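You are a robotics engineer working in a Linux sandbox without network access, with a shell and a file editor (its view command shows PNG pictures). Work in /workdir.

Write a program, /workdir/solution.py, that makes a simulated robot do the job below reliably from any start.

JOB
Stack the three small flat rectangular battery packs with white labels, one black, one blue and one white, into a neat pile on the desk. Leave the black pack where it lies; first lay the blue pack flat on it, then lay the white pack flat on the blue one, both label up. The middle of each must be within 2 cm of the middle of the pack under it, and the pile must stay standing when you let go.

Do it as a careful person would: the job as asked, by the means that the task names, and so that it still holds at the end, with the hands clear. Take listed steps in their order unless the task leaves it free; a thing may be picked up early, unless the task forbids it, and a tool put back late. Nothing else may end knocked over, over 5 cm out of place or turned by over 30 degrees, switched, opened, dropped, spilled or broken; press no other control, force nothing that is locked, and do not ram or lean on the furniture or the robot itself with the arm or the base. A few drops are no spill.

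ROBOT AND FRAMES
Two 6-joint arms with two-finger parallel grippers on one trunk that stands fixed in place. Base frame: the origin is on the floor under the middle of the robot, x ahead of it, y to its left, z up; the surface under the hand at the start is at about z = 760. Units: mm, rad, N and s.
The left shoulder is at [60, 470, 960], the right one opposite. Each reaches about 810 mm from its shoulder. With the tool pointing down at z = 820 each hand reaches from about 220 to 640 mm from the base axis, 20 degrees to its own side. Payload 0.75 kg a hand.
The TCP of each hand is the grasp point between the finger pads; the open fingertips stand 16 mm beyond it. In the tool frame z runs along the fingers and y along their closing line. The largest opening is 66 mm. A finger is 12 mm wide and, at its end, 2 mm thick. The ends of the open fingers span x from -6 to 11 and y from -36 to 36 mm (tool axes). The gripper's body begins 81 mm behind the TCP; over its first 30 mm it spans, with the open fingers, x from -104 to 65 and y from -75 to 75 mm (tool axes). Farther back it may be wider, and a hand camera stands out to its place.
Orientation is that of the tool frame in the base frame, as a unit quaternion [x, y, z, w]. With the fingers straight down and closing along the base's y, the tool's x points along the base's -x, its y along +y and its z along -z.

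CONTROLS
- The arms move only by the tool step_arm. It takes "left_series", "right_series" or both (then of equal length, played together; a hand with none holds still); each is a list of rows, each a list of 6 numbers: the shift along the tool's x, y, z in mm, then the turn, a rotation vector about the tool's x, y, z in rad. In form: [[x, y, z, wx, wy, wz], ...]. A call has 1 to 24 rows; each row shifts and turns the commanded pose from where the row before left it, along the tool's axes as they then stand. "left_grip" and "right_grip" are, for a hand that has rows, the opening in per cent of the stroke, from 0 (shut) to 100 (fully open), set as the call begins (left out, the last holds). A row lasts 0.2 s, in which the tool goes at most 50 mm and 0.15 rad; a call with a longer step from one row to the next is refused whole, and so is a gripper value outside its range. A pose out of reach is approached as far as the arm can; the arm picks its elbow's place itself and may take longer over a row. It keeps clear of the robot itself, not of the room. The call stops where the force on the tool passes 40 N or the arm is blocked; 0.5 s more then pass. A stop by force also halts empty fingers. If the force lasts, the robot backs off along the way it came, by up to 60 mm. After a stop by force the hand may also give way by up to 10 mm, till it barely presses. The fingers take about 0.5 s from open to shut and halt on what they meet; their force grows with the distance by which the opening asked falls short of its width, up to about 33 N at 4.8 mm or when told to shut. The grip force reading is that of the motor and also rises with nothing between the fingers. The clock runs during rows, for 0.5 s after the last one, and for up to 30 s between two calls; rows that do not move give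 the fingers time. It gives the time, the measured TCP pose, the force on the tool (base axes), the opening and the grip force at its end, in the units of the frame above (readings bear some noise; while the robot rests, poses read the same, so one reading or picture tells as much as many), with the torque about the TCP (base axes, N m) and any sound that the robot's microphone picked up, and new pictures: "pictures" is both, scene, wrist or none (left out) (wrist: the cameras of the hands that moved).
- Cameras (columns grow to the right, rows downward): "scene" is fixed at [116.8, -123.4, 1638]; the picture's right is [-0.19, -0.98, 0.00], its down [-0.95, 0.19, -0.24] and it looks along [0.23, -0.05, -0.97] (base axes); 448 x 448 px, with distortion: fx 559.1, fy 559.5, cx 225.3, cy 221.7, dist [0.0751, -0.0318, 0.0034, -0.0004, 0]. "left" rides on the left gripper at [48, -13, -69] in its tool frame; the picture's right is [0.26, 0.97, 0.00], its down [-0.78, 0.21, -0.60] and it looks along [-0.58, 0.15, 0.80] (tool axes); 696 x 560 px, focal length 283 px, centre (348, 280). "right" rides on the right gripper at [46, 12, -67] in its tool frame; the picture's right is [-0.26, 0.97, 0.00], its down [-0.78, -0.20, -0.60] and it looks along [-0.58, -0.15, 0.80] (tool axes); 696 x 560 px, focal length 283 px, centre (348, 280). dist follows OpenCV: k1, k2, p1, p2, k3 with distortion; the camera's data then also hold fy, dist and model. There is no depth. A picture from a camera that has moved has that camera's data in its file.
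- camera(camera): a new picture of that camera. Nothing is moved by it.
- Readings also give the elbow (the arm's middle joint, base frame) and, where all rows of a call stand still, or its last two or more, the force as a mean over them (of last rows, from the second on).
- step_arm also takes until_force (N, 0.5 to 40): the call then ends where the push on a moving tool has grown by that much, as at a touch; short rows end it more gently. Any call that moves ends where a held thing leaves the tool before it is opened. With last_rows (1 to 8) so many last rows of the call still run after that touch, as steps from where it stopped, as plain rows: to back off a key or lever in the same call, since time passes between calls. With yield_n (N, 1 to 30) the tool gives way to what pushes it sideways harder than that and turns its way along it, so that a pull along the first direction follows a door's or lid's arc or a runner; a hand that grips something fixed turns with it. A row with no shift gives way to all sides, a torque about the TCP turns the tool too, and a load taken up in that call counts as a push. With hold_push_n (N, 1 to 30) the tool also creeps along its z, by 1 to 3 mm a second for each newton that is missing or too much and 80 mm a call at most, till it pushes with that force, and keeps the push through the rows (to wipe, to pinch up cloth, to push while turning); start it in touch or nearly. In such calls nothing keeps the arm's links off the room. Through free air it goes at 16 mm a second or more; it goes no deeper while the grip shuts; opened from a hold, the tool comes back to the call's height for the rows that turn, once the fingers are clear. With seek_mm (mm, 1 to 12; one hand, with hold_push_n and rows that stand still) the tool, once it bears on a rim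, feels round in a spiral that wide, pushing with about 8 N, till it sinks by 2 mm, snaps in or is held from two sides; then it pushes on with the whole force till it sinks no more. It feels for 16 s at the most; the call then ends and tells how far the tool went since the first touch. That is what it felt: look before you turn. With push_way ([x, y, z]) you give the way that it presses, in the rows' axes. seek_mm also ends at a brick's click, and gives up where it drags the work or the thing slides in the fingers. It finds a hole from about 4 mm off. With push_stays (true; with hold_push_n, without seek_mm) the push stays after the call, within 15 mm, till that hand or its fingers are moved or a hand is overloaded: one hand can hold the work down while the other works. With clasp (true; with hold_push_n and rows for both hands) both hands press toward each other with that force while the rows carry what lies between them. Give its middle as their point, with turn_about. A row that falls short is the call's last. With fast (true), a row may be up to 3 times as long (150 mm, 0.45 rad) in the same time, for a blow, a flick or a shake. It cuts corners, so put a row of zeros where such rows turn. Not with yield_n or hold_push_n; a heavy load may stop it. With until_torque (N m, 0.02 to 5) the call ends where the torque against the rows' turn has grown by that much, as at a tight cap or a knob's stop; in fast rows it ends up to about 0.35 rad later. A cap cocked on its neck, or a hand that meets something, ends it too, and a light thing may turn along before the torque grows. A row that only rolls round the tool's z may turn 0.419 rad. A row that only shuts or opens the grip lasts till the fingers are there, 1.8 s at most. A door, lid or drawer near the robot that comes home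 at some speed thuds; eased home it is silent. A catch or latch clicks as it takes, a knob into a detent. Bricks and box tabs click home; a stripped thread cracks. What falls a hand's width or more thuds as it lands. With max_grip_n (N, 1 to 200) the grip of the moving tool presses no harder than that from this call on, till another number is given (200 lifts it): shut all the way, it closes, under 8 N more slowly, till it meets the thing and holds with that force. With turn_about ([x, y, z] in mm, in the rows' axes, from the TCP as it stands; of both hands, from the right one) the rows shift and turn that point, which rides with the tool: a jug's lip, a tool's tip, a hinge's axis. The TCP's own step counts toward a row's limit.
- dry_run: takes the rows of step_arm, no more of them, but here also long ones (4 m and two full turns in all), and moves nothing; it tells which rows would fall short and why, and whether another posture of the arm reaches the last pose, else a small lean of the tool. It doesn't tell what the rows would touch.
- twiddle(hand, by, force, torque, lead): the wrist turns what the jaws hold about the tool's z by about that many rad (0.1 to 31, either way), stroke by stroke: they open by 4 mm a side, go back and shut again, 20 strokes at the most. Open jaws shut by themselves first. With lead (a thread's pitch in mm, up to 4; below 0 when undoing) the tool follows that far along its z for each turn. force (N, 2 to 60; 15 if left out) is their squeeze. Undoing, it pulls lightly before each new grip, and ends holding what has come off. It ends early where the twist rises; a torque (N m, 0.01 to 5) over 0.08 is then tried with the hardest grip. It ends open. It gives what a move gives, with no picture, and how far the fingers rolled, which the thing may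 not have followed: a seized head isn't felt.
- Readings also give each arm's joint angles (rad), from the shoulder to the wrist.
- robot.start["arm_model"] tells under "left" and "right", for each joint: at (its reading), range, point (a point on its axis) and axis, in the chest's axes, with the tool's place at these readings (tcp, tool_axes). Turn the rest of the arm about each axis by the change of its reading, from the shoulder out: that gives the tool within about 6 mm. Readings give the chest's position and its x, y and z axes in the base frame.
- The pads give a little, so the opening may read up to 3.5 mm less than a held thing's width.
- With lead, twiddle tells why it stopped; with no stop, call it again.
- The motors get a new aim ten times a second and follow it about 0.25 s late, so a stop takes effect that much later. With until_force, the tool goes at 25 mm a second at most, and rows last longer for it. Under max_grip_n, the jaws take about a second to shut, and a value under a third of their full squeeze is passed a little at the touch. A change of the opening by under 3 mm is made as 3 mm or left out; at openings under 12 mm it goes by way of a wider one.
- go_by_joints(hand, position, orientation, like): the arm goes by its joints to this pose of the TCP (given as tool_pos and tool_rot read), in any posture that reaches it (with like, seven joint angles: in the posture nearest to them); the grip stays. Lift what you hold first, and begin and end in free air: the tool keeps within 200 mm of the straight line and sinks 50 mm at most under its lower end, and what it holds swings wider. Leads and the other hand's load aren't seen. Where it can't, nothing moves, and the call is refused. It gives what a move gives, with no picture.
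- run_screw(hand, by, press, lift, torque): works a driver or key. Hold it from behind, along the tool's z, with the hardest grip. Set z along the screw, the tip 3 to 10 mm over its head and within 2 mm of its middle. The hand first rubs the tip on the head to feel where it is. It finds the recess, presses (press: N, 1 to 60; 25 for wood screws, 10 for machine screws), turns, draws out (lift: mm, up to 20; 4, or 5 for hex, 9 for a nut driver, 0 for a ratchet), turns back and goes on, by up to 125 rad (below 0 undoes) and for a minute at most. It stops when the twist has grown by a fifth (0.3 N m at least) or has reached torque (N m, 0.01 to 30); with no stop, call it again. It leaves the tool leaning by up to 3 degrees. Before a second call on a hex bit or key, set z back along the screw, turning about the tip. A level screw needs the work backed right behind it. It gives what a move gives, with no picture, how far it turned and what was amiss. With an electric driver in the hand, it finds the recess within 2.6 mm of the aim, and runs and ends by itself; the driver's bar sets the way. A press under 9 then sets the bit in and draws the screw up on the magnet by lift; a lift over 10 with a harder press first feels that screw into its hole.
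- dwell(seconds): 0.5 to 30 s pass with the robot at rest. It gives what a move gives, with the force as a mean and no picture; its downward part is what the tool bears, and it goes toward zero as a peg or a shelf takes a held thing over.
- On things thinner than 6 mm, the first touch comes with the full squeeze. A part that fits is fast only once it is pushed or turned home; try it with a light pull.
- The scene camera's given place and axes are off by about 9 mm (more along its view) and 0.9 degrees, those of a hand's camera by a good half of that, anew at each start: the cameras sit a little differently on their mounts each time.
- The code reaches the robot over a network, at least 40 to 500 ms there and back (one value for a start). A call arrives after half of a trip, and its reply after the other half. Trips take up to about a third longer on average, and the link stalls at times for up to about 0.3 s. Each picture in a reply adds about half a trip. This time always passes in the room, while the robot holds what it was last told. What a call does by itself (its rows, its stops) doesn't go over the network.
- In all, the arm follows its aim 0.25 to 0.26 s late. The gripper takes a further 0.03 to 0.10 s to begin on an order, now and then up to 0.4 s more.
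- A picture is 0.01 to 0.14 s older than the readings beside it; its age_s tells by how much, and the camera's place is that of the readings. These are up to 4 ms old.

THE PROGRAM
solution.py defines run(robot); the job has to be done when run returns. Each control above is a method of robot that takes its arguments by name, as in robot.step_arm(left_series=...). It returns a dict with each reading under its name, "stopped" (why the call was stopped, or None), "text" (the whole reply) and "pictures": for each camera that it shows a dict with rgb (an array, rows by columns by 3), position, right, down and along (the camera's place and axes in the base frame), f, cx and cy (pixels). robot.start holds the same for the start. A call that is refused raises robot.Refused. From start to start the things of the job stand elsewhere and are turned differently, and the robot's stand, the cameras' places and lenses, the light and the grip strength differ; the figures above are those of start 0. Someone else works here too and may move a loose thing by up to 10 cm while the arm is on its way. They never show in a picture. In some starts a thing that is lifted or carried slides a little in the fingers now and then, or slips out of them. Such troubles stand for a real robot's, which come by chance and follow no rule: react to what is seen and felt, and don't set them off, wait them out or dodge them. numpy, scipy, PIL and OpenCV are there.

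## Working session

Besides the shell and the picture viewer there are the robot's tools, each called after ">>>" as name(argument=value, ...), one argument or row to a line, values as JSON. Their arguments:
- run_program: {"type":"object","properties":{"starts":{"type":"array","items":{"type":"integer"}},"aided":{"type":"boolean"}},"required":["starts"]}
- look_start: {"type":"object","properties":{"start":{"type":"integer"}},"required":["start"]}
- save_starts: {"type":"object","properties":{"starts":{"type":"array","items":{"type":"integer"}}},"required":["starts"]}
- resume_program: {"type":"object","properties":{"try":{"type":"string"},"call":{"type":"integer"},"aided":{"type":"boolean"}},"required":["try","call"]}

Start 0 reads:
time_s: 0.0
left_tool_pos: [353.0, 28.4, 970.2]
left_tool_rot: [0.001, 1.0, 0.007, -0.004]
left_force: [0.4, -1.2, 1.5]
left_ft_torque: [0.09, 0.01, -0.03]
left_width: 66.0
left_grip_force: 0.0
left_joint angles: [0.984, 0.672, 0.0, 0.86, 0.0, 1.627, 0.983]
left_elbow: [188.9, 276.1, 1158.0]
right_tool_pos: [413.3, -387.2, 1032.3]
right_tool_rot: [-0.001, 1.0, -0.001, -0.004]
right_force: [-0.4, -0.5, 0.2]
right_ft_torque: [0.04, 0.02, -0.03]
right_width: 66.0
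right_grip_force: 0.1
right_joint angles: [0.23, 0.023, 0.0, 1.637, 0.0, 1.492, 0.227]
right_elbow: [123.9, -455.0, 1259.1]
chest position: [0.1, -0.0, 960.3]
chest axes: [[1.0, -0.0002, 0.0], [0.0002, 1.0, 0.0], [0.0, 0.0, 1.0]]
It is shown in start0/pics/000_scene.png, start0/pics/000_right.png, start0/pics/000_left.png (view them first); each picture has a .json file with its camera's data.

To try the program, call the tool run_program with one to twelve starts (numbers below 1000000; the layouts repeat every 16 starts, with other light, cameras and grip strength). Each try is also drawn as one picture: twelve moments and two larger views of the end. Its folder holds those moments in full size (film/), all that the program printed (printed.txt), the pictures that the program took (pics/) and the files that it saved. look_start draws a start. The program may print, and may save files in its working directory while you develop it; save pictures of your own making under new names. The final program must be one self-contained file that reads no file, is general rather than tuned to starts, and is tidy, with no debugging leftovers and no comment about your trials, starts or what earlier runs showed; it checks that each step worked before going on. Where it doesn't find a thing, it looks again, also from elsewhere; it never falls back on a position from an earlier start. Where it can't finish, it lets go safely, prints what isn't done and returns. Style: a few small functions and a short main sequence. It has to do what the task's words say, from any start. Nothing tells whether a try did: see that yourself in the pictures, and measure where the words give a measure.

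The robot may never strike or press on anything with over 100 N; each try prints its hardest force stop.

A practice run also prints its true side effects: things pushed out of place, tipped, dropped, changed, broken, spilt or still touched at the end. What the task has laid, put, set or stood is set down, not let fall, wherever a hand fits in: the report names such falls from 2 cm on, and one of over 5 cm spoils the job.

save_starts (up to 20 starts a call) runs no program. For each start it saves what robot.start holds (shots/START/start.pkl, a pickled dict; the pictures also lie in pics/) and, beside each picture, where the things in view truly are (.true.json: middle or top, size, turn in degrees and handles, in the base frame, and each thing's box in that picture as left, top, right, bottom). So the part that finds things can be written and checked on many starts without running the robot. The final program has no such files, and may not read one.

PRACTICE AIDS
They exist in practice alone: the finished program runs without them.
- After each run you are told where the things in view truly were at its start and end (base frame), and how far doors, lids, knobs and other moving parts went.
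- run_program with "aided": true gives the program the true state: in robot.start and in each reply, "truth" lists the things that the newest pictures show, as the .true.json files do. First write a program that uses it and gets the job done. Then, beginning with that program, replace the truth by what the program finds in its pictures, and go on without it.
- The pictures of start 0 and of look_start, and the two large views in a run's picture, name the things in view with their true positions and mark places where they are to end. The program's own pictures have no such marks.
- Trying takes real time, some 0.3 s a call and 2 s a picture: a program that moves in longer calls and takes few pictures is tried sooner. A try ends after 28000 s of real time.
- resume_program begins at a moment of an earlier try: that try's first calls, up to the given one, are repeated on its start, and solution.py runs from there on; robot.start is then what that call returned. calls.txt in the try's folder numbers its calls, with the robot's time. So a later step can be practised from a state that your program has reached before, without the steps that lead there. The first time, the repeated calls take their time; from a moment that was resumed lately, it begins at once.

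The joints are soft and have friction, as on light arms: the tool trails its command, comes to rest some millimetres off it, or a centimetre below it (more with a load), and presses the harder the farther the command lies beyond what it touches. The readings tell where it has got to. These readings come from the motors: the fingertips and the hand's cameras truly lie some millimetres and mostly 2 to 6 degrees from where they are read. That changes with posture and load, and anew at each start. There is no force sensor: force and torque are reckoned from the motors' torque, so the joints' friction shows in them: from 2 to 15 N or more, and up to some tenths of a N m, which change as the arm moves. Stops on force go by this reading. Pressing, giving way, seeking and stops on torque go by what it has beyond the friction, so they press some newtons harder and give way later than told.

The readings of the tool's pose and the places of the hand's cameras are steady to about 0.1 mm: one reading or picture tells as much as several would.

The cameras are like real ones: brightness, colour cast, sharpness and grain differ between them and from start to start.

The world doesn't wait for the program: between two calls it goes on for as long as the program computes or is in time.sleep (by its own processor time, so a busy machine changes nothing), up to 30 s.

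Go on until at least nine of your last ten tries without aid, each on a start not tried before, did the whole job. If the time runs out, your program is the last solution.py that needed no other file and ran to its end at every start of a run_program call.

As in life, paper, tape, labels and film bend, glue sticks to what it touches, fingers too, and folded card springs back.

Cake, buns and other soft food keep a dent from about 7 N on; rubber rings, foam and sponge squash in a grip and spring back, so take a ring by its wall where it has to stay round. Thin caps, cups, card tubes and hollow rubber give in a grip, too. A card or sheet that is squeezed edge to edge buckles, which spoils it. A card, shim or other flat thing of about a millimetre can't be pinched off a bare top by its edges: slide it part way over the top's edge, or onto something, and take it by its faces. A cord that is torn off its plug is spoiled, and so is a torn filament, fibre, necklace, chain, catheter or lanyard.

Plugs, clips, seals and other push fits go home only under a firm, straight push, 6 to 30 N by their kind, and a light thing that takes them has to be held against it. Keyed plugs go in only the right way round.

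```bash
cd /workdir; ls -laR . | head -50; cat start0/pics/*.json; nproc; python3 -c "import cv2, scipy, numpy; print(cv2.__version__, scipy.__version__, numpy.__version__)"
```

```text
.:
total 16
drwxr-xr-x  4 agent agent 4096 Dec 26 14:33 .
drwxr-xr-x 22 root  root  4096 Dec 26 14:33 ..
drwxr-xr-x  2 agent agent 4096 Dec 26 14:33 pics
drwxr-xr-x  3 agent agent 4096 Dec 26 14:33 start0

./pics:
total 8
drwxr-xr-x 2 agent agent 4096 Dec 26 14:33 .
drwxr-xr-x 4 agent agent 4096 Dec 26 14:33 ..

./start0:
total 12
drwxr-xr-x 3 agent agent 4096 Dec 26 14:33 .
drwxr-xr-x 4 agent agent 4096 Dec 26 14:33 ..
drwxr-xr-x 2 agent agent 4096 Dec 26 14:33 pics

./start0/pics:
total 1288
drwxr-xr-x 2 agent agent   4096 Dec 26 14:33 .
drwxr-xr-x 3 agent agent   4096 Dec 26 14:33 ..
-rw-r--r-- 1 agent agent    192 Jan  1  1970 000_left.json
-rw-r--r-- 1 agent agent 551766 Jan  1  1970 000_left.png
-rw-r--r-- 1 agent agent    199 Jan  1  1970 000_right.json
-rw-r--r-- 1 agent agent 469210 Jan  1  1970 000_right.png
-rw-r--r-- 1 agent agent    276 Jan  1  1970 000_scene.json
-rw-r--r-- 1 agent agent 271161 Jan  1  1970 000_scene.png
{"position": [304.8, 15.7, 1039.0], "right": [-0.2543, 0.967, 0.0151], "down": [0.7809, 0.1961, 0.5931], "along": [0.5706, 0.1626, -0.805], "f": 282.9, "cx": 348.0, "cy": 280.0, "age_s": 0.04}{"position": [367.3, -374.7, 1099.4], "right": [0.2535, 0.9673, -0.0043], "down": [0.7815, -0.2021, 0.5902], "along": [0.5701, -0.1531, -0.8072], "f": 282.9, "cx": 348.0, "cy": 280.0, "age_s": 0.028}{"position": [116.8, -123.4, 1638.0], "right": [-0.1937, -0.9811, 0.0], "down": [-0.9526, 0.1881, -0.2392], "along": [0.2346, -0.0463, -0.971], "f": 559.1, "cx": 225.3, "cy": 221.7, "fy": 559.5, "dist": [0.0751, -0.0318, 0.0034, -0.0004, 0], "model": "radial", "age_s": 0.111}2
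4.12.0 1.16.1 2.3.5
```

View /workdir/start0/pics/000_scene.png

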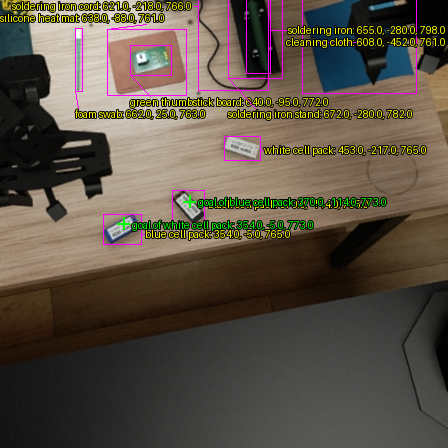

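View /workdir/start0/pics/000_right.png

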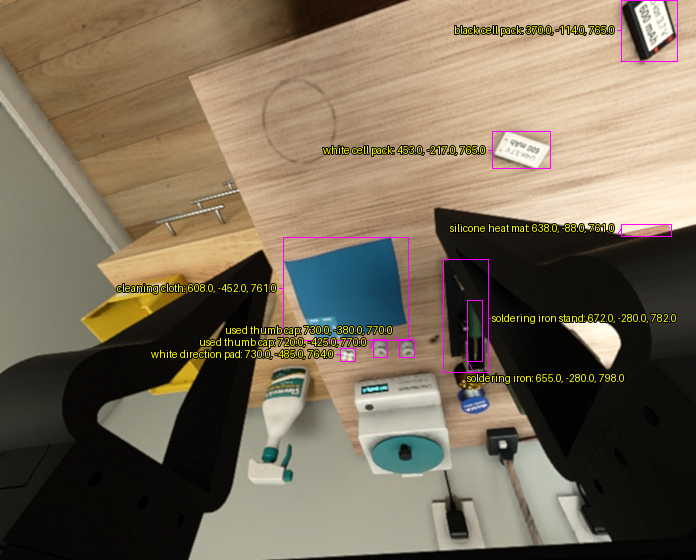

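View /workdir/start0/pics/000_left.png

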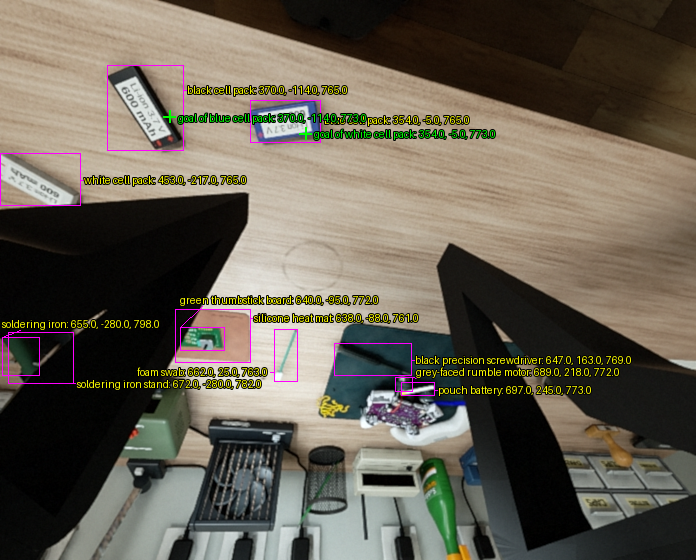

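>>> save_starts(
  starts=[0,1,2,3,4,5,6,7,8,9,10,11,12,13,14,15,16,17,18,19],
)

```text
shots/0: start.pkl, pics/000_scene.true.json, pics/000_right.true.json, pics/000_left.true.json
shots/1: start.pkl, pics/000_scene.true.json, pics/000_right.true.json, pics/000_left.true.json
shots/2: start.pkl, pics/000_scene.true.json, pics/000_right.true.json, pics/000_left.true.json
shots/3: start.pkl, pics/000_scene.true.json, pics/000_right.true.json, pics/000_left.true.json
shots/4: start.pkl, pics/000_scene.true.json, pics/000_right.true.json, pics/000_left.true.json
shots/5: start.pkl, pics/000_scene.true.json, pics/000_right.true.json, pics/000_left.true.json
shots/6: start.pkl, pics/000_scene.true.json, pics/000_right.true.json, pics/000_left.true.json
shots/7: start.pkl, pics/000_scene.true.json, pics/000_right.true.json, pics/000_left.true.json
shots/8: start.pkl, pics/000_scene.true.json, pics/000_right.true.json, pics/000_left.true.json
shots/9: start.pkl, pics/000_scene.true.json, pics/000_right.true.json, pics/000_left.true.json
shots/10: start.pkl, pics/000_scene.true.json, pics/000_right.true.json, pics/000_left.true.json
shots/11: start.pkl, pics/000_scene.true.json, pics/000_right.true.json, pics/000_left.true.json
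shots/12: start.pkl, pics/000_scene.true.json, pics/000_right.true.json, pics/000_left.true.json
shots/13: start.pkl, pics/000_scene.true.json, pics/000_right.true.json, pics/000_left.true.json
shots/14: start.pkl, pics/000_scene.true.json, pics/000_right.true.json, pics/000_left.true.json
shots/15: start.pkl, pics/000_scene.true.json, pics/000_right.true.json, pics/000_left.true.json
shots/16: start.pkl, pics/000_scene.true.json, pics/000_right.true.json, pics/000_left.true.json
shots/17: start.pkl, pics/000_scene.true.json, pics/000_right.true.json, pics/000_left.true.json
shots/18: start.pkl, pics/000_scene.true.json, pics/000_right.true.json, pics/000_left.true.json
shots/19: start.pkl, pics/000_scene.true.json, pics/000_right.true.json, pics/000_left.true.json
```

```bash
cd /workdir; ls -R shots/0; cat shots/0/pics/000_scene.true.json; python3 -c "
import pickle
s=pickle.load(open('shots/0/start.pkl','rb'))
for k,v in s.items():
    if k=='pictures':
        for c,p in v.items():
            print(c,{a:(b if a!='rgb' else b.shape) for a,b in p.items()})
    else: print(k,':',v)
"
```

```text
shots/0:
pics
start.pkl

shots/0/pics:
000_left.json
000_left.png
000_left.true.json
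000_right.json
000_right.png
000_right.true.json
000_scene.json
000_scene.png
000_scene.true.json
{"time_s": 0.0, "things": [{"name": "blue cell pack", "centre": [354.0, -5.0, 765.0], "size": [54.0, 24.0, 10.0], "yaw": -70.0, "tilt": 0, "foot_top_z": [760.0, 770.0], "box": [103, 214, 141, 244]}, {"name": "black cell pack", "centre": [370.0, -114.0, 765.0], "size": [54.0, 24.0, 10.0], "yaw": 30.0, "tilt": 0, "foot_top_z": [760.0, 770.0], "box": [172, 190, 204, 224]}, {"name": "white cell pack", "centre": [453.0, -217.0, 765.0], "size": [54.0, 24.0, 10.0], "yaw": -120.0, "tilt": 0, "foot_top_z": [760.0, 770.0], "box": [224, 136, 260, 160]}, {"name": "cleaning cloth", "centre": [608.0, -452.0, 761.0], "corners": [[686.0, -530.0, 761.0], [683.0, -372.0, 761.0], [526.0, -373.0, 761.0], [529.0, -530.0, 761.0]], "top_z": 763.0, "own_corners": [[526.0, -373.0, 761.0], [529.0, -530.0, 761.0], [686.0, -530.0, 761.0], [683.0, -372.0, 761.0]], "lies_open": 1.0, "box": [302, -4, 416, 93]}, {"name": "soldering iron", "centre": [655.0, -280.0, 798.0], "size": [20.0, 20.0, 185.0], "yaw": 90.0, "tilt": 90, "foot_top_z": [785.0, 811.0], "box": [246, -4, 270, 73]}, {"name": "black precision screwdriver", "centre": [647.0, 163.0, 769.0], "size": [12.0, 12.0, 132.0], "yaw": 161.0, "tilt": 90, "foot_top_z": [761.0, 777.0]}, {"name": "green thumbstick board", "centre": [640.0, -95.0, 772.0], "size": [60.0, 40.0, 21.0], "yaw": -85.0, "tilt": 0, "foot_top_z": [762.0, 783.0], "box": [130, 45, 171, 75]}, {"name": "silicone heat mat", "centre": [638.0, -88.0, 761.0], "size": [120.0, 100.0, 2.0], "yaw": -88.0, "tilt": 0, "foot_top_z": [760.0, 762.0], "box": [107, 29, 186, 95]}, {"name": "soldering iron cord", "centre": [621.0, -218.0, 766.0], "corners": [[740.0, -200.0, 773.0], [740.0, -200.0, 773.0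], [565.0, -218.0, 762.0], [552.0, -278.0, 789.0]], "top_z": 798.0, "box": [198, -4, 268, 90]}, {"name": "foam swab", "centre": [662.0, 25.0, 763.0], "size": [115.0, 11.0, 6.0], "yaw": -8.0, "tilt": 0, "foot_top_z": [760.0, 766.0], "box": [75, 28, 82, 91]}, {"name": "soldering iron stand", "centre": [672.0, -280.0, 782.0], "size": [60.0, 195.0, 45.0], "yaw": -90.0, "tilt": 0, "foot_top_z": [760.0, 805.0], "box": [228, -5, 282, 78]}, {"name": "used thumb cap", "centre": [720.0, -425.0, 770.0], "size": [25.0, 25.0, 20.0], "yaw": -90.0, "tilt": 0, "foot_top_z": [760.0, 780.0]}, {"name": "used thumb cap", "centre": [730.0, -380.0, 770.0], "size": [25.0, 25.0, 20.0], "yaw": -90.0, "tilt": 0, "foot_top_z": [760.0, 780.0]}, {"name": "white direction pad", "centre": [730.0, -485.0, 764.0], "size": [25.0, 25.0, 8.0], "yaw": -70.0, "tilt": 0, "foot_top_z": [760.0, 768.0]}, {"name": "grey-faced rumble motor", "centre": [689.0, 218.0, 772.0], "size": [24.0, 24.0, 20.0], "yaw": -86.0, "tilt": 37, "foot_top_z": [757.0, 787.0]}, {"name": "pouch battery", "centre": [697.0, 245.0, 773.0], "size": [52.0, 22.0, 5.0], "yaw": -62.0, "tilt": 48, "foot_top_z": [763.0, 783.0]}]}stopped : None
text : time_s: 0.0
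left_tool_pos: [353.0, 28.4, 970.2]
left_tool_rot: [0.001, 1.0, 0.007, -0.004]
left_force: [0.4, -1.2, 1.5]
left_ft_torque: [0.09, 0.01, -0.03]
left_width: 66.0
left_grip_force: 0.0
left_joint angles: [0.984, 0.672, 0.0, 0.86, 0.0, 1.627, 0.983]
left_elbow: [188.9, 276.1, 1158.0]
right_tool_pos: [413.3, -387.2, 1032.3]
right_tool_rot: [-0.001, 1.0, -0.001, -0.004]
right_force: [-0.4, -0.5, 0.2]
right_ft_torque: [0.04, 0.02, -0.03]
right_width: 66.0
right_grip_force: 0.1
right_joint angles: [0.23, 0.023, 0.0, 1.637, 0.0, 1.492, 0.227]
right_elbow: [123.9, -455.0, 1259.1]
chest position: [0.1, -0.0, 960.3]
chest axes: [[1.0, -0.0002, 0.0], [0.0002, 1.0, 0.0], [0.0, 0.0, 1.0]]
time_s : 0.0
left_tool_pos : [353.0, 28.4, 970.2]
left_tool_rot : [0.001, 1.0, 0.007, -0.004]
left_force : [0.4, -1.2, 1.5]
left_ft_torque : [0.09, 0.01, -0.03]
left_width : 66.0
left_grip_force : 0.0
left_joint angles : [0.984, 0.672, 0.0, 0.86, 0.0, 1.627, 0.983]
left_elbow : [188.9, 276.1, 1158.0]
right_tool_pos : [413.3, -387.2, 1032.3]
right_tool_rot : [-0.001, 1.0, -0.001, -0.004]
right_force : [-0.4, -0.5, 0.2]
right_ft_torque : [0.04, 0.02, -0.03]
right_width : 66.0
right_grip_force : 0.1
right_joint angles : [0.23, 0.023, 0.0, 1.637, 0.0, 1.492, 0.227]
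right_elbow : [123.9, -455.0, 1259.1]
chest position : [0.1, -0.0, 960.3]
chest axes : [[1.0, -0.0002, 0.0], [0.0002, 1.0, 0.0], [0.0, 0.0, 1.0]]
scene {'position': array([ 116.8, -123.4, 1638. ]), 'right': array([-0.1937, -0.9811,  0.    ]), 'down': array([-0.9526,  0.1881, -0.2392]), 'along': array([ 0.2346, -0.0463, -0.971 ]), 'f': 559.1, 'cx': 225.3, 'cy': 221.7, 'fy': 559.5, 'dist': array([ 0.0751, -0.0318,  0.0034, -0.0004,  0.    ]), 'model': 'radial', 'age_s': 0.111, 'rgb': (448, 448, 3)}
right {'position': array([ 367.3, -374.7, 1099.4]), 'right': array([ 0.2535,  0.9673, -0.0043]), 'down': array([ 0.7815, -0.2021,  0.5902]), 'along': array([ 0.5701, -0.1531, -0.8072]), 'f': 282.9, 'cx': 348.0, 'cy': 280.0, 'age_s': 0.028, 'rgb': (560, 696, 3)}
left {'position': array([ 304.8,   15.7, 1039. ]), 'right': array([-0.2543,  0.967 ,  0.0151]), 'down': array([0.7809, 0.1961, 0.5931]), 'along': array([ 0.5706,  0.1626, -0.805 ]), 'f': 282.9, 'cx': 348.0, 'cy': 280.0, 'age_s': 0.04, 'rgb': (560, 696, 3)}
arm_model : {'left': {'at': [0.98489, 0.67125, 0.0, 0.85975, 0.0007, 1.62717, 0.98227], 'range': [[-3.05433, 3.05433], [-1.81514, 1.22173], [0.0, 0.0], [0.03491, 3.10669], [-3.05433, 3.05433], [-1.8326, 2.19911], [-3.05433, 3.05433]], 'point': [[60.0, 470.0, -48.0], [60.0, 470.0, 0.0], [60.0, 470.0, 0.0], [189.0, 275.7, 197.9], [299.5, 109.2, 205.8], [354.7, 25.9, 209.8], [353.7, 27.3, 105.1]], 'axis': [[0.0, 0.0, -1.0], [0.8332, 0.553, 0.0], [0.0, 0.0, 0.0], [0.8332, 0.553, 0.0], [-0.5525, 0.8325, -0.0398], [0.8332, 0.553, -0.0007], [0.0098, -0.0135, 0.9999]], 'slides': [False, False, False, False, False, False, False], 'tcp': [352.9, 28.6, 10.1], 'tool_axes': [[-1.0, 0.0018, 0.009], [0.002, 0.9999, 0.0135], [-0.009, 0.0135, -0.9999]]}, 'right': {'at': [0.23021, 0.02199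, 0.0, 1.63782, 0.00017, 1.49243, 0.22654], 'range': [[-3.05433, 3.05433], [-1.81514, 1.22173], [0.0, 0.0], [0.03491, 3.10669], [-3.05433, 3.05433], [-1.8326, 2.19911], [-3.05433, 3.05433]], 'point': [[60.0, -470.0, -48.1], [60.0, -470.0, 0.0], [60.0, -470.0, 0.0], [124.4, -454.9, 298.6], [318.4, -409.5, 280.8], [415.3, -386.8, 271.9], [414.3, -387.0, 167.2]], 'axis': [[0.0, 0.0, 1.0], [-0.2281, 0.9736, 0.0], [0.0, 0.0, 0.0], [-0.2281, 0.9736, 0.0], [0.9698, 0.2272, -0.0889], [-0.2281, 0.9736, 0.0001], [-0.0103, -0.0023, -0.9999]], 'slides': [False, False, False, False, False, False, False], 'tcp': [413.4, -387.2, 72.2], 'tool_axes': [[-1.0, -0.0027, 0.0095], [-0.0027, 1.0, -0.0023], [-0.0095, -0.0023, -1.0]]}}
```

```bash
cd /workdir; cat > /tmp/a.py <<'E'
import pickle, json, numpy as np, cv2
ims=[]
for i in range(20):
    s=pickle.load(open(f'shots/{i}/start.pkl','rb'))
    ims.append(s['pictures']['scene']['rgb'])
    T={}
    for c in ['scene','left','right']:
        t=json.load(open(f'shots/{i}/pics/000_{c}.true.json'))
        if isinstance(t,dict): t=t.get('things',t)
        for o in t:
            if 'cell pack' in o['name']: T.setdefault(o['name'],o)
    print(i,s['left_tool_pos'],s['right_tool_pos'],s['pictures']['scene']['position'])
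    for k,o in sorted(T.items()): print('    ',{a:b for a,b in o.items() if a!='box'})
for k in range(2):
    g=np.vstack([np.hstack(ims[k*9+r*3:k*9+r*3+3]) for r in range(3)])
    cv2.imwrite(f'/tmp/scenes{k}.png',g[:,:,::-1])
E
python3 /tmp/a.py
```

```text
0 [353.0, 28.4, 970.2] [413.3, -387.2, 1032.3] [ 116.8 -123.4 1638. ]
     {'name': 'black cell pack', 'centre': [370.0, -114.0, 765.0], 'size': [54.0, 24.0, 10.0], 'yaw': 30.0, 'tilt': 0, 'foot_top_z': [760.0, 770.0]}
     {'name': 'blue cell pack', 'centre': [354.0, -5.0, 765.0], 'size': [54.0, 24.0, 10.0], 'yaw': -70.0, 'tilt': 0, 'foot_top_z': [760.0, 770.0]}
     {'name': 'white cell pack', 'centre': [453.0, -217.0, 765.0], 'size': [54.0, 24.0, 10.0], 'yaw': -120.0, 'tilt': 0, 'foot_top_z': [760.0, 770.0]}
1 [402.3, 249.6, 1037.9] [337.1, -108.4, 1000.9] [ 114.3   84.3 1640.9]
     {'name': 'black cell pack', 'centre': [424.0, 60.0, 765.0], 'size': [54.0, 24.0, 10.0], 'yaw': 166.0, 'tilt': 0, 'foot_top_z': [760.0, 770.0]}
     {'name': 'blue cell pack', 'centre': [395.0, 190.0, 765.0], 'size': [54.0, 24.0, 10.0], 'yaw': -70.0, 'tilt': 0, 'foot_top_z': [760.0, 770.0]}
     {'name': 'white cell pack', 'centre': [305.0, -138.0, 765.0], 'size': [54.0, 24.0, 10.0], 'yaw': -120.0, 'tilt': 0, 'foot_top_z': [760.0, 770.0]}
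2 [374.8, 184.9, 992.3] [392.4, -143.8, 976.3] [ 155.9  -91.1 1593.1]
     {'name': 'black cell pack', 'centre': [492.0, -56.0, 765.0], 'size': [54.0, 24.0, 10.0], 'yaw': -76.0, 'tilt': 0, 'foot_top_z': [760.0, 770.0]}
     {'name': 'blue cell pack', 'centre': [362.0, 149.0, 765.0], 'size': [54.0, 24.0, 10.0], 'yaw': -70.0, 'tilt': 0, 'foot_top_z': [760.0, 770.0]}
     {'name': 'white cell pack', 'centre': [369.0, 22.0, 765.0], 'size': [54.0, 24.0, 10.0], 'yaw': -120.0, 'tilt': 0, 'foot_top_z': [760.0, 770.0]}
3 [340.7, 95.7, 1032.8] [367.4, -199.8, 991.9] [ 139.6  110.  1602. ]
     {'name': 'black cell pack', 'centre': [402.0, -142.0, 765.0], 'size': [54.0, 24.0, 10.0], 'yaw': 34.0, 'tilt': 0, 'foot_top_z': [760.0, 770.0]}
     {'name': 'blue cell pack', 'centre': [366.0, 119.0, 765.0], 'size': [54.0, 24.0, 10.0], 'yaw': -70.0, 'tilt': 0, 'foot_top_z': [760.0, 770.0]}
     {'name': 'white cell pack', 'centre': [324.0, -178.0, 765.0], 'size': [54.0, 24.0, 10.0], 'yaw': -120.0, 'tilt': 0, 'foot_top_z': [760.0, 770.0]}
4 [318.4, 154.7, 1021.3] [325.9, -138.1, 990.6] [  42.1  122.5 1616.4]
     {'name': 'black cell pack', 'centre': [403.0, -116.0, 765.0], 'size': [54.0, 24.0, 10.0], 'yaw': 147.0, 'tilt': 0, 'foot_top_z': [760.0, 770.0]}
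     {'name': 'blue cell pack', 'centre': [383.0, 196.0, 765.0], 'size': [54.0, 24.0, 10.0], 'yaw': -70.0, 'tilt': 0, 'foot_top_z': [760.0, 770.0]}
     {'name': 'white cell pack', 'centre': [314.0, -88.0, 765.0], 'size': [54.0, 24.0, 10.0], 'yaw': -120.0, 'tilt': 0, 'foot_top_z': [760.0, 770.0]}
5 [366.9, 200.2, 949.7] [381.2, -171.3, 958.0] [  82.5  -31.  1600.4]
     {'name': 'black cell pack', 'centre': [433.0, -14.0, 765.0], 'size': [54.0, 24.0, 10.0], 'yaw': -172.0, 'tilt': 0, 'foot_top_z': [760.0, 770.0]}
     {'name': 'blue cell pack', 'centre': [354.0, 211.0, 765.0], 'size': [54.0, 24.0, 10.0], 'yaw': -70.0, 'tilt': 0, 'foot_top_z': [760.0, 770.0]}
     {'name': 'white cell pack', 'centre': [370.0, -151.0, 765.0], 'size': [54.0, 24.0, 10.0], 'yaw': -120.0, 'tilt': 0, 'foot_top_z': [760.0, 770.0]}
6 [331.6, 124.7, 981.0] [330.8, -125.0, 989.8] [ 436.9   22.9 1622.4]
     {'name': 'black cell pack', 'centre': [463.0, 23.0, 765.0], 'size': [54.0, 24.0, 10.0], 'yaw': 153.0, 'tilt': 0, 'foot_top_z': [760.0, 770.0]}
     {'name': 'blue cell pack', 'centre': [473.0, 119.0, 765.0], 'size': [54.0, 24.0, 10.0], 'yaw': -70.0, 'tilt': 0, 'foot_top_z': [760.0, 770.0]}
     {'name': 'white cell pack', 'centre': [509.0, -158.0, 765.0], 'size': [54.0, 24.0, 10.0], 'yaw': -120.0, 'tilt': 0, 'foot_top_z': [760.0, 770.0]}
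7 [402.1, 113.5, 949.9] [367.9, -197.8, 952.6] [ 165.3  209.8 1940.6]
     {'name': 'black cell pack', 'centre': [422.0, -81.0, 765.0], 'size': [54.0, 24.0, 10.0], 'yaw': 41.0, 'tilt': 0, 'foot_top_z': [760.0, 770.0]}
     {'name': 'blue cell pack', 'centre': [376.0, 79.0, 765.0], 'size': [54.0, 24.0, 10.0], 'yaw': -70.0, 'tilt': 0, 'foot_top_z': [760.0, 770.0]}
     {'name': 'white cell pack', 'centre': [457.0, -165.0, 765.0], 'size': [54.0, 24.0, 10.0], 'yaw': -120.0, 'tilt': 0, 'foot_top_z': [760.0, 770.0]}
8 [373.8, 187.8, 990.1] [281.3, -69.8, 1045.0] [ 206.2  170.7 1653.2]
     {'name': 'black cell pack', 'centre': [227.0, 63.0, 765.0], 'size': [54.0, 24.0, 10.0], 'yaw': -29.0, 'tilt': 0, 'foot_top_z': [760.0, 770.0]}
     {'name': 'blue cell pack', 'centre': [356.0, 151.0, 765.0], 'size': [54.0, 24.0, 10.0], 'yaw': -70.0, 'tilt': 0, 'foot_top_z': [760.0, 770.0]}
     {'name': 'white cell pack', 'centre': [421.0, -89.0, 765.0], 'size': [54.0, 24.0, 10.0], 'yaw': -120.0, 'tilt': 0, 'foot_top_z': [760.0, 770.0]}
9 [345.1, 80.7, 991.7] [324.5, -141.7, 1004.3] [ 553.5  -17.2 1554.7]
     {'name': 'black cell pack', 'centre': [367.0, 15.0, 765.0], 'size': [54.0, 24.0, 10.0], 'yaw': 137.0, 'tilt': 0, 'foot_top_z': [760.0, 770.0]}
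     {'name': 'blue cell pack', 'centre': [487.0, 20.0, 765.0], 'size': [54.0, 24.0, 10.0], 'yaw': -70.0, 'tilt': 0, 'foot_top_z': [760.0, 770.0]}
     {'name': 'white cell pack', 'centre': [408.0, -153.0, 765.0], 'size': [54.0, 24.0, 10.0], 'yaw': -120.0, 'tilt': 0, 'foot_top_z': [760.0, 770.0]}
10 [356.7, 324.4, 960.1] [353.2, -5.9, 953.1] [ 124.4  163.  1673.6]
     {'name': 'black cell pack', 'centre': [433.0, 154.0, 765.0], 'size': [54.0, 24.0, 10.0], 'yaw': 149.0, 'tilt': 0, 'foot_top_z': [760.0, 770.0]}
     {'name': 'blue cell pack', 'centre': [361.0, 224.0, 765.0], 'size': [54.0, 24.0, 10.0], 'yaw': -70.0, 'tilt': 0, 'foot_top_z': [760.0, 770.0]}
     {'name': 'white cell pack', 'centre': [259.0, -59.0, 765.0], 'size': [54.0, 24.0, 10.0], 'yaw': -120.0, 'tilt': 0, 'foot_top_z': [760.0, 770.0]}
11 [473.2, 314.6, 974.5] [282.7, -63.5, 1047.2] [  36.1  -60.1 1646.8]
     {'name': 'black cell pack', 'centre': [338.0, 97.0, 765.0], 'size': [54.0, 24.0, 10.0], 'yaw': -134.0, 'tilt': 0, 'foot_top_z': [760.0, 770.0]}
     {'name': 'blue cell pack', 'centre': [267.0, 174.0, 765.0], 'size': [54.0, 24.0, 10.0], 'yaw': -70.0, 'tilt': 0, 'foot_top_z': [760.0, 770.0]}
     {'name': 'white cell pack', 'centre': [334.0, -127.0, 765.0], 'size': [54.0, 24.0, 10.0], 'yaw': -120.0, 'tilt': 0, 'foot_top_z': [760.0, 770.0]}
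12 [394.1, 269.6, 992.3] [341.1, -93.5, 920.6] [ 396.   107.9 1628.6]
     {'name': 'black cell pack', 'centre': [438.0, 150.0, 765.0], 'size': [54.0, 24.0, 10.0], 'yaw': -176.0, 'tilt': 0, 'foot_top_z': [760.0, 770.0]}
     {'name': 'blue cell pack', 'centre': [373.0, 82.0, 765.0], 'size': [54.0, 24.0, 10.0], 'yaw': -70.0, 'tilt': 0, 'foot_top_z': [760.0, 770.0]}
     {'name': 'white cell pack', 'centre': [397.0, -116.0, 765.0], 'size': [54.0, 24.0, 10.0], 'yaw': -120.0, 'tilt': 0, 'foot_top_z': [760.0, 770.0]}
13 [414.4, 314.1, 999.0] [344.4, -80.3, 971.5] [  19.2 -108.  1615.2]
     {'name': 'black cell pack', 'centre': [332.0, 113.0, 765.0], 'size': [54.0, 24.0, 10.0], 'yaw': -8.0, 'tilt': 0, 'foot_top_z': [760.0, 770.0]}
     {'name': 'blue cell pack', 'centre': [378.0, 309.0, 765.0], 'size': [54.0, 24.0, 10.0], 'yaw': -70.0, 'tilt': 0, 'foot_top_z': [760.0, 770.0]}
     {'name': 'white cell pack', 'centre': [396.0, -136.0, 765.0], 'size': [54.0, 24.0, 10.0], 'yaw': -120.0, 'tilt': 0, 'foot_top_z': [760.0, 770.0]}
14 [372.7, 190.7, 1031.3] [381.8, -170.4, 985.5] [ 489.8   35.6 1586.3]
     {'name': 'black cell pack', 'centre': [419.0, -8.0, 765.0], 'size': [54.0, 24.0, 10.0], 'yaw': -59.0, 'tilt': 0, 'foot_top_z': [760.0, 770.0]}
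     {'name': 'blue cell pack', 'centre': [395.0, 189.0, 765.0], 'size': [54.0, 24.0, 10.0], 'yaw': -70.0, 'tilt': 0, 'foot_top_z': [760.0, 770.0]}
     {'name': 'white cell pack', 'centre': [428.0, -98.0, 765.0], 'size': [54.0, 24.0, 10.0], 'yaw': -120.0, 'tilt': 0, 'foot_top_z': [760.0, 770.0]}
15 [333.3, 120.3, 1010.7] [409.3, -277.2, 1033.6] [ 180.2  -92.8 1638.2]
     {'name': 'black cell pack', 'centre': [333.0, -140.0, 765.0], 'size': [54.0, 24.0, 10.0], 'yaw': -123.0, 'tilt': 0, 'foot_top_z': [760.0, 770.0]}
     {'name': 'blue cell pack', 'centre': [355.0, 105.0, 765.0], 'size': [54.0, 24.0, 10.0], 'yaw': -70.0, 'tilt': 0, 'foot_top_z': [760.0, 770.0]}
     {'name': 'white cell pack', 'centre': [468.0, -136.0, 765.0], 'size': [54.0, 24.0, 10.0], 'yaw': -120.0, 'tilt': 0, 'foot_top_z': [760.0, 770.0]}
16 [411.5, 73.5, 953.9] [384.8, -352.1, 1017.2] [ 130.  -270.2 1611.3]
     {'name': 'black cell pack', 'centre': [370.0, -114.0, 765.0], 'size': [54.0, 24.0, 10.0], 'yaw': 30.0, 'tilt': 0, 'foot_top_z': [760.0, 770.0]}
     {'name': 'blue cell pack', 'centre': [354.0, -5.0, 765.0], 'size': [54.0, 24.0, 10.0], 'yaw': -70.0, 'tilt': 0, 'foot_top_z': [760.0, 770.0]}
     {'name': 'white cell pack', 'centre': [453.0, -217.0, 765.0], 'size': [54.0, 24.0, 10.0], 'yaw': -120.0, 'tilt': 0, 'foot_top_z': [760.0, 770.0]}
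17 [408.1, 267.0, 958.2] [283.3, -60.2, 956.6] [ 446.8   33.2 1994.6]
     {'name': 'black cell pack', 'centre': [424.0, 60.0, 765.0], 'size': [54.0, 24.0, 10.0], 'yaw': 166.0, 'tilt': 0, 'foot_top_z': [760.0, 770.0]}
     {'name': 'blue cell pack', 'centre': [395.0, 190.0, 765.0], 'size': [54.0, 24.0, 10.0], 'yaw': -70.0, 'tilt': 0, 'foot_top_z': [760.0, 770.0]}
     {'name': 'white cell pack', 'centre': [305.0, -138.0, 765.0], 'size': [54.0, 24.0, 10.0], 'yaw': -120.0, 'tilt': 0, 'foot_top_z': [760.0, 770.0]}
18 [374.8, 185.4, 1013.6] [332.0, -122.5, 990.4] [  68.8  148.9 1569.5]
     {'name': 'black cell pack', 'centre': [492.0, -56.0, 765.0], 'size': [54.0, 24.0, 10.0], 'yaw': -76.0, 'tilt': 0, 'foot_top_z': [760.0, 770.0]}
     {'name': 'blue cell pack', 'centre': [362.0, 149.0, 765.0], 'size': [54.0, 24.0, 10.0], 'yaw': -70.0, 'tilt': 0, 'foot_top_z': [760.0, 770.0]}
     {'name': 'white cell pack', 'centre': [369.0, 22.0, 765.0], 'size': [54.0, 24.0, 10.0], 'yaw': -120.0, 'tilt': 0, 'foot_top_z': [760.0, 770.0]}
19 [397.0, 129.5, 948.5] [438.5, -255.7, 946.4] [ 200.   -80.9 1629. ]
     {'name': 'black cell pack', 'centre': [402.0, -142.0, 765.0], 'size': [54.0, 24.0, 10.0], 'yaw': 34.0, 'tilt': 0, 'foot_top_z': [760.0, 770.0]}
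     {'name': 'blue cell pack', 'centre': [366.0, 119.0, 765.0], 'size': [54.0, 24.0, 10.0], 'yaw': -70.0, 'tilt': 0, 'foot_top_z': [760.0, 770.0]}
     {'name': 'white cell pack', 'centre': [324.0, -178.0, 765.0], 'size': [54.0, 24.0, 10.0], 'yaw': -120.0, 'tilt': 0, 'foot_top_z': [760.0, 770.0]}
```

View /tmp/scenes0.png

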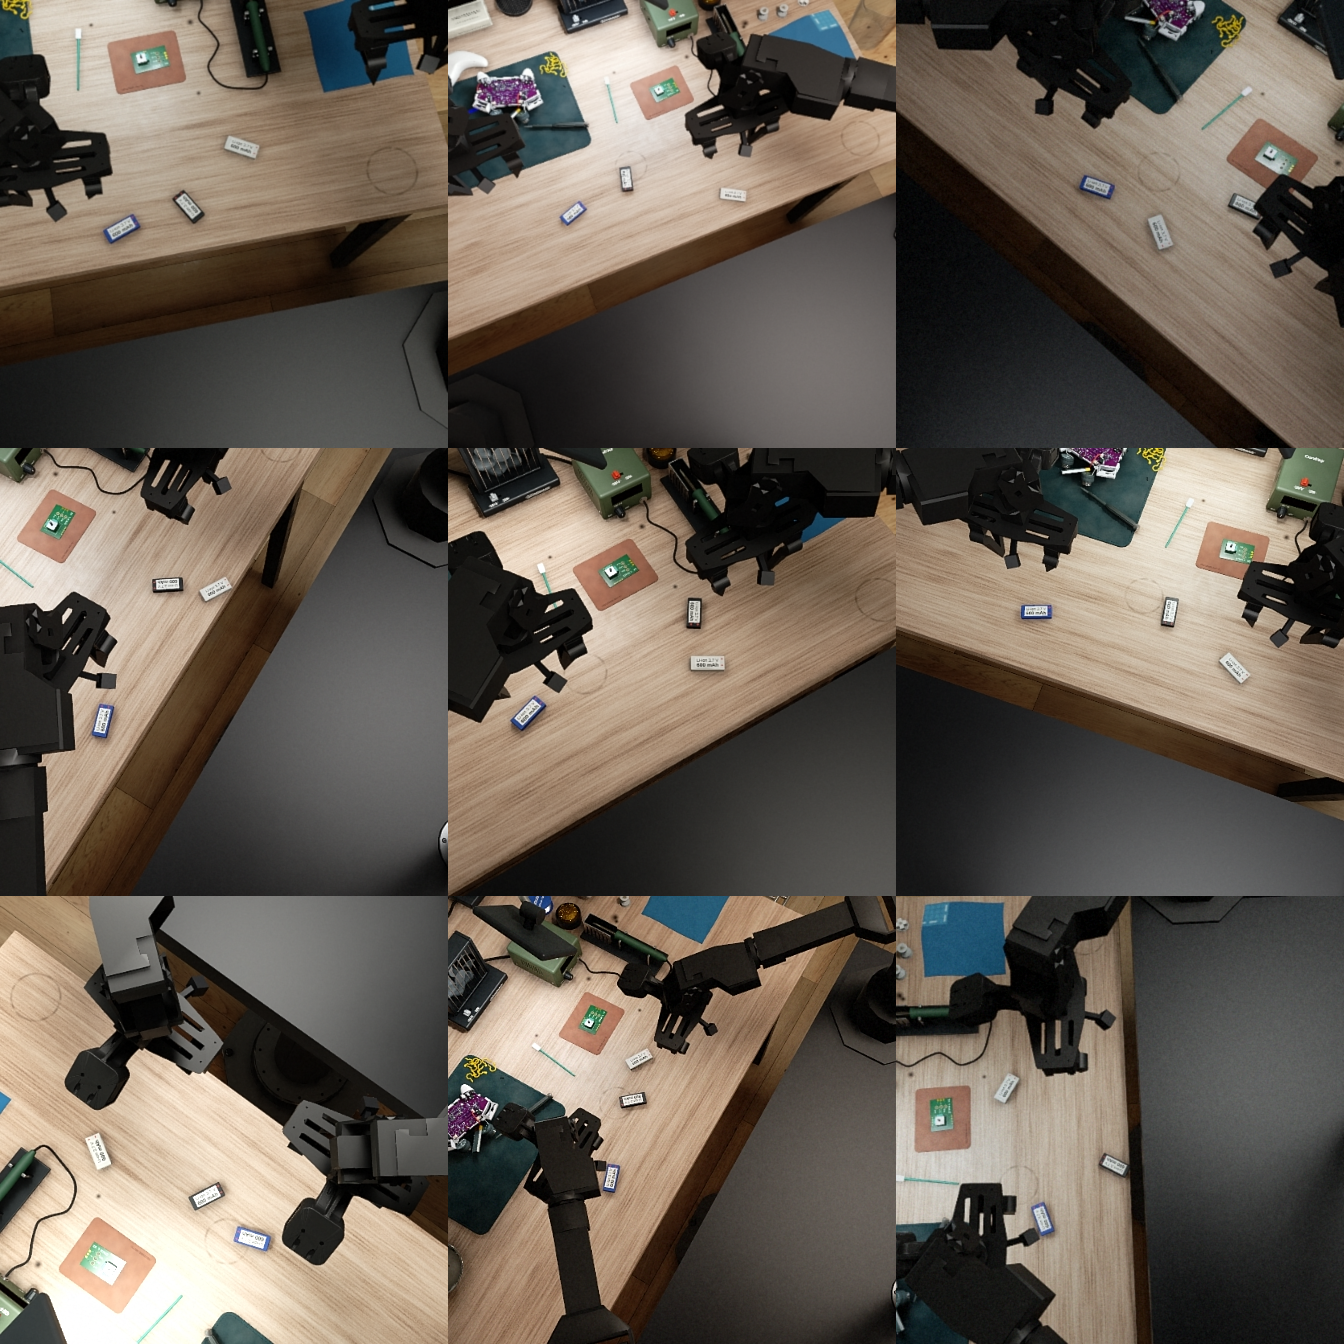

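View /tmp/scenes1.png

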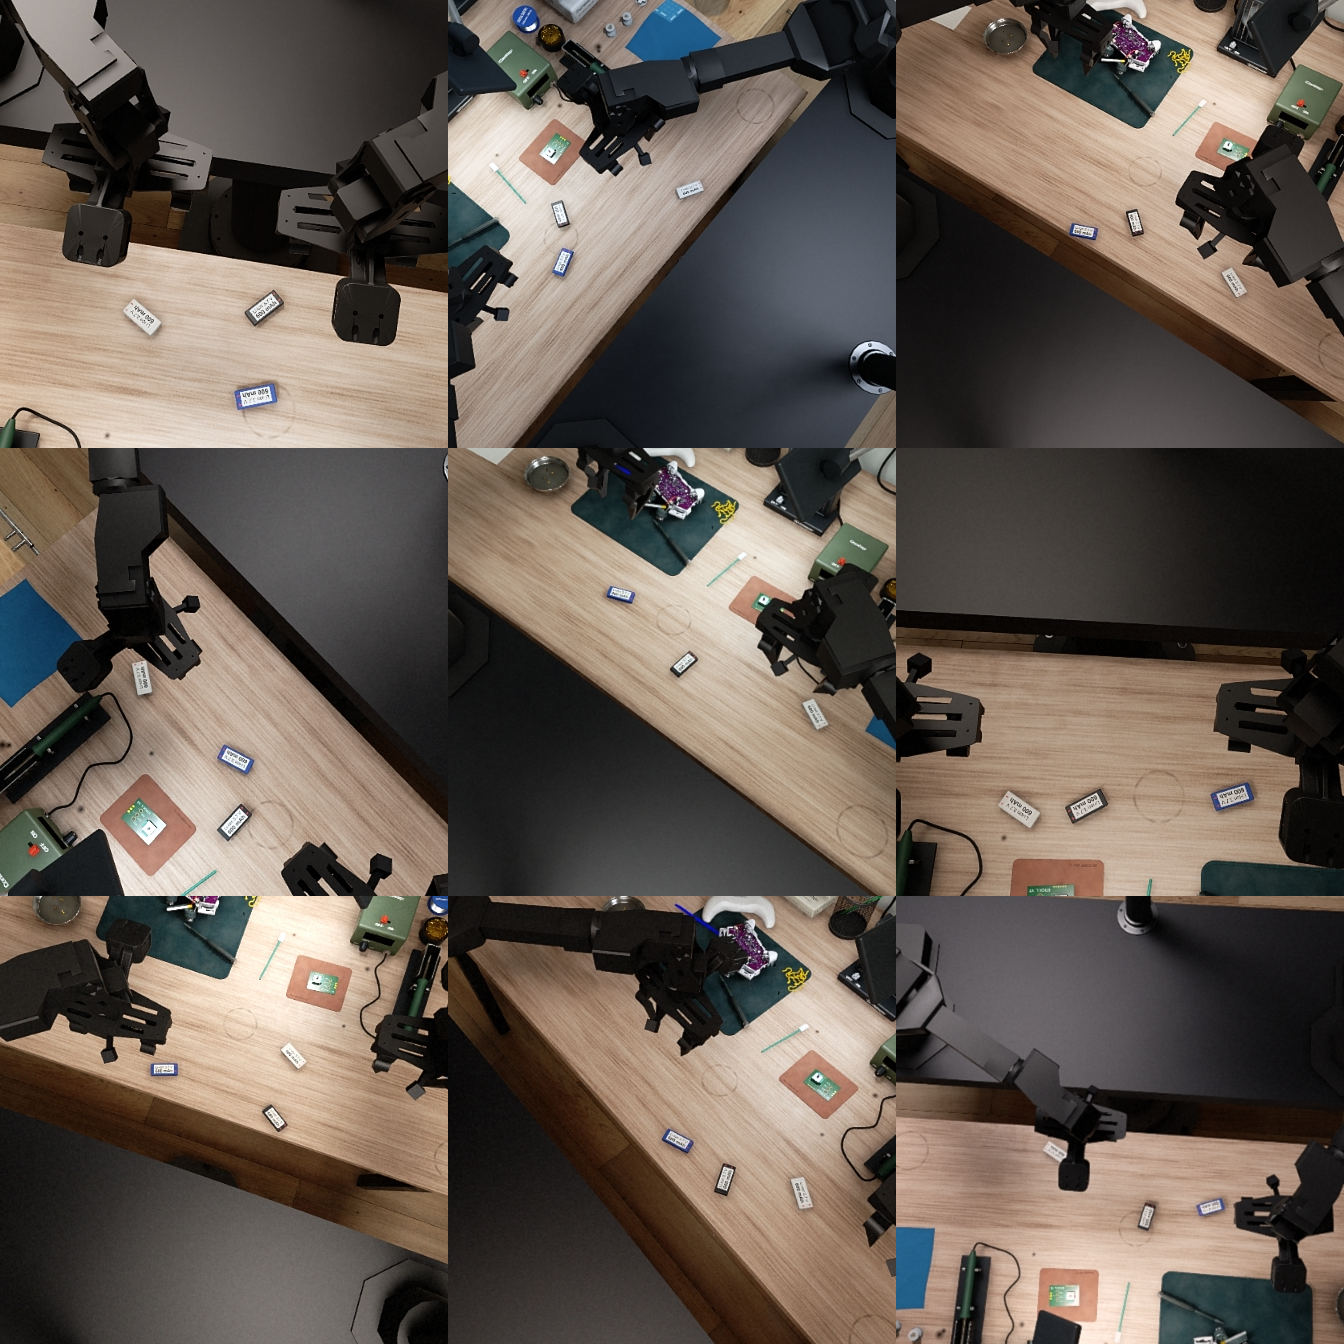

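```bash
cd /workdir; cat > /tmp/a.py <<'E'
import pickle, json, numpy as np, cv2
ims=[]
for i in range(1,7):
    s=pickle.load(open(f'shots/{i}/start.pkl','rb'))
    ims.append(np.hstack([s['pictures']['left']['rgb'],s['pictures']['right']['rgb']]))
for i in range(20):
    s=pickle.load(open(f'shots/{i}/start.pkl','rb'))
    print(i,[(c,s['pictures'][c]['f'],s['pictures'][c]['cx'],s['pictures'][c]['cy'],s['pictures'][c]['rgb'].shape,s['pictures'][c].get('dist')) for c in ['left','right','scene']], s['chest position'])
cv2.imwrite('/tmp/w0.png',np.vstack(ims[:3])[:,:,::-1])
cv2.imwrite('/tmp/w1.png',np.vstack(ims[3:])[:,:,::-1])
E
python3 /tmp/a.py
```

```text
0 [('left', 282.9, 348.0, 280.0, (560, 696, 3), None), ('right', 282.9, 348.0, 280.0, (560, 696, 3), None), ('scene', 559.1, 225.3, 221.7, (448, 448, 3), array([ 0.0751, -0.0318,  0.0034, -0.0004,  0.    ]))] [0.1, -0.0, 960.3]
1 [('left', 282.9, 348.0, 280.0, (560, 696, 3), None), ('right', 282.9, 348.0, 280.0, (560, 696, 3), None), ('scene', 426.1, 225.3, 221.7, (448, 448, 3), array([ 0.0751, -0.0318,  0.0034, -0.0004,  0.    ]))] [-0.0, -0.2, 960.2]
2 [('left', 282.9, 348.0, 280.0, (560, 696, 3), None), ('right', 282.9, 348.0, 280.0, (560, 696, 3), None), ('scene', 534.6, 225.3, 221.7, (448, 448, 3), array([ 0.0751, -0.0318,  0.0034, -0.0004,  0.    ]))] [0.1, -0.1, 959.9]
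3 [('left', 282.9, 348.0, 280.0, (560, 696, 3), None), ('right', 282.9, 348.0, 280.0, (560, 696, 3), None), ('scene', 502.0, 225.3, 221.7, (448, 448, 3), array([ 0.0751, -0.0318,  0.0034, -0.0004,  0.    ]))] [0.1, -0.1, 960.0]
4 [('left', 282.9, 348.0, 280.0, (560, 696, 3), None), ('right', 282.9, 348.0, 280.0, (560, 696, 3), None), ('scene', 575.3, 225.3, 221.7, (448, 448, 3), array([ 0.0751, -0.0318,  0.0034, -0.0004,  0.    ]))] [-0.1, -0.0, 960.1]
5 [('left', 282.9, 348.0, 280.0, (560, 696, 3), None), ('right', 282.9, 348.0, 280.0, (560, 696, 3), None), ('scene', 489.6, 225.3, 221.7, (448, 448, 3), array([ 0.0751, -0.0318,  0.0034, -0.0004,  0.    ]))] [0.1, 0.1, 960.1]
6 [('left', 282.9, 348.0, 280.0, (560, 696, 3), None), ('right', 282.9, 348.0, 280.0, (560, 696, 3), None), ('scene', 523.4, 225.3, 221.7, (448, 448, 3), array([ 0.0751, -0.0318,  0.0034, -0.0004,  0.    ]))] [0.0, -0.1, 959.9]
7 [('left', 282.9, 348.0, 280.0, (560, 696, 3), None), ('right', 282.9, 348.0, 280.0, (560, 696, 3), None), ('scene', 592.7, 225.3, 221.7, (448, 448, 3), array([ 0.0751, -0.0318,  0.0034, -0.0004,  0.    ]))] [0.2, -0.0, 960.0]
8 [('left', 282.9, 348.0, 280.0, (560, 696, 3), None), ('right', 282.9, 348.0, 280.0, (560, 696, 3), None), ('scene', 502.4, 225.3, 221.7, (448, 448, 3), array([ 0.0751, -0.0318,  0.0034, -0.0004,  0.    ]))] [0.0, 0.1, 960.2]
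9 [('left', 282.9, 348.0, 280.0, (560, 696, 3), None), ('right', 282.9, 348.0, 280.0, (560, 696, 3), None), ('scene', 559.9, 225.3, 221.7, (448, 448, 3), array([ 0.0751, -0.0318,  0.0034, -0.0004,  0.    ]))] [-0.0, -0.2, 960.0]
10 [('left', 282.9, 348.0, 280.0, (560, 696, 3), None), ('right', 282.9, 348.0, 280.0, (560, 696, 3), None), ('scene', 436.2, 225.3, 221.7, (448, 448, 3), array([ 0.0751, -0.0318,  0.0034, -0.0004,  0.    ]))] [-0.1, -0.1, 960.0]
11 [('left', 282.9, 348.0, 280.0, (560, 696, 3), None), ('right', 282.9, 348.0, 280.0, (560, 696, 3), None), ('scene', 460.7, 225.3, 221.7, (448, 448, 3), array([ 0.0751, -0.0318,  0.0034, -0.0004,  0.    ]))] [-0.1, -0.0, 960.0]
12 [('left', 282.9, 348.0, 280.0, (560, 696, 3), None), ('right', 282.9, 348.0, 280.0, (560, 696, 3), None), ('scene', 545.2, 225.3, 221.7, (448, 448, 3), array([ 0.0751, -0.0318,  0.0034, -0.0004,  0.    ]))] [-0.1, -0.0, 959.9]
13 [('left', 282.9, 348.0, 280.0, (560, 696, 3), None), ('right', 282.9, 348.0, 280.0, (560, 696, 3), None), ('scene', 495.3, 225.3, 221.7, (448, 448, 3), array([ 0.0751, -0.0318,  0.0034, -0.0004,  0.    ]))] [-0.0, -0.1, 959.9]
14 [('left', 282.9, 348.0, 280.0, (560, 696, 3), None), ('right', 282.9, 348.0, 280.0, (560, 696, 3), None), ('scene', 592.7, 225.3, 221.7, (448, 448, 3), array([ 0.0751, -0.0318,  0.0034, -0.0004,  0.    ]))] [0.1, 0.0, 960.0]
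15 [('left', 282.9, 348.0, 280.0, (560, 696, 3), None), ('right', 282.9, 348.0, 280.0, (560, 696, 3), None), ('scene', 438.9, 225.3, 221.7, (448, 448, 3), array([ 0.0751, -0.0318,  0.0034, -0.0004,  0.    ]))] [0.0, -0.1, 959.9]
16 [('left', 282.9, 348.0, 280.0, (560, 696, 3), None), ('right', 282.9, 348.0, 280.0, (560, 696, 3), None), ('scene', 496.9, 225.3, 221.7, (448, 448, 3), array([ 0.0751, -0.0318,  0.0034, -0.0004,  0.    ]))] [-0.0, 0.0, 960.0]
17 [('left', 282.9, 348.0, 280.0, (560, 696, 3), None), ('right', 282.9, 348.0, 280.0, (560, 696, 3), None), ('scene', 592.7, 225.3, 221.7, (448, 448, 3), array([ 0.0751, -0.0318,  0.0034, -0.0004,  0.    ]))] [-0.2, 0.0, 960.1]
18 [('left', 282.9, 348.0, 280.0, (560, 696, 3), None), ('right', 282.9, 348.0, 280.0, (560, 696, 3), None), ('scene', 514.2, 225.3, 221.7, (448, 448, 3), array([ 0.0751, -0.0318,  0.0034, -0.0004,  0.    ]))] [0.1, -0.1, 960.1]
19 [('left', 282.9, 348.0, 280.0, (560, 696, 3), None), ('right', 282.9, 348.0, 280.0, (560, 696, 3), None), ('scene', 430.6, 225.3, 221.7, (448, 448, 3), array([ 0.0751, -0.0318,  0.0034, -0.0004,  0.    ]))] [-0.0, 0.0, 960.1]
```

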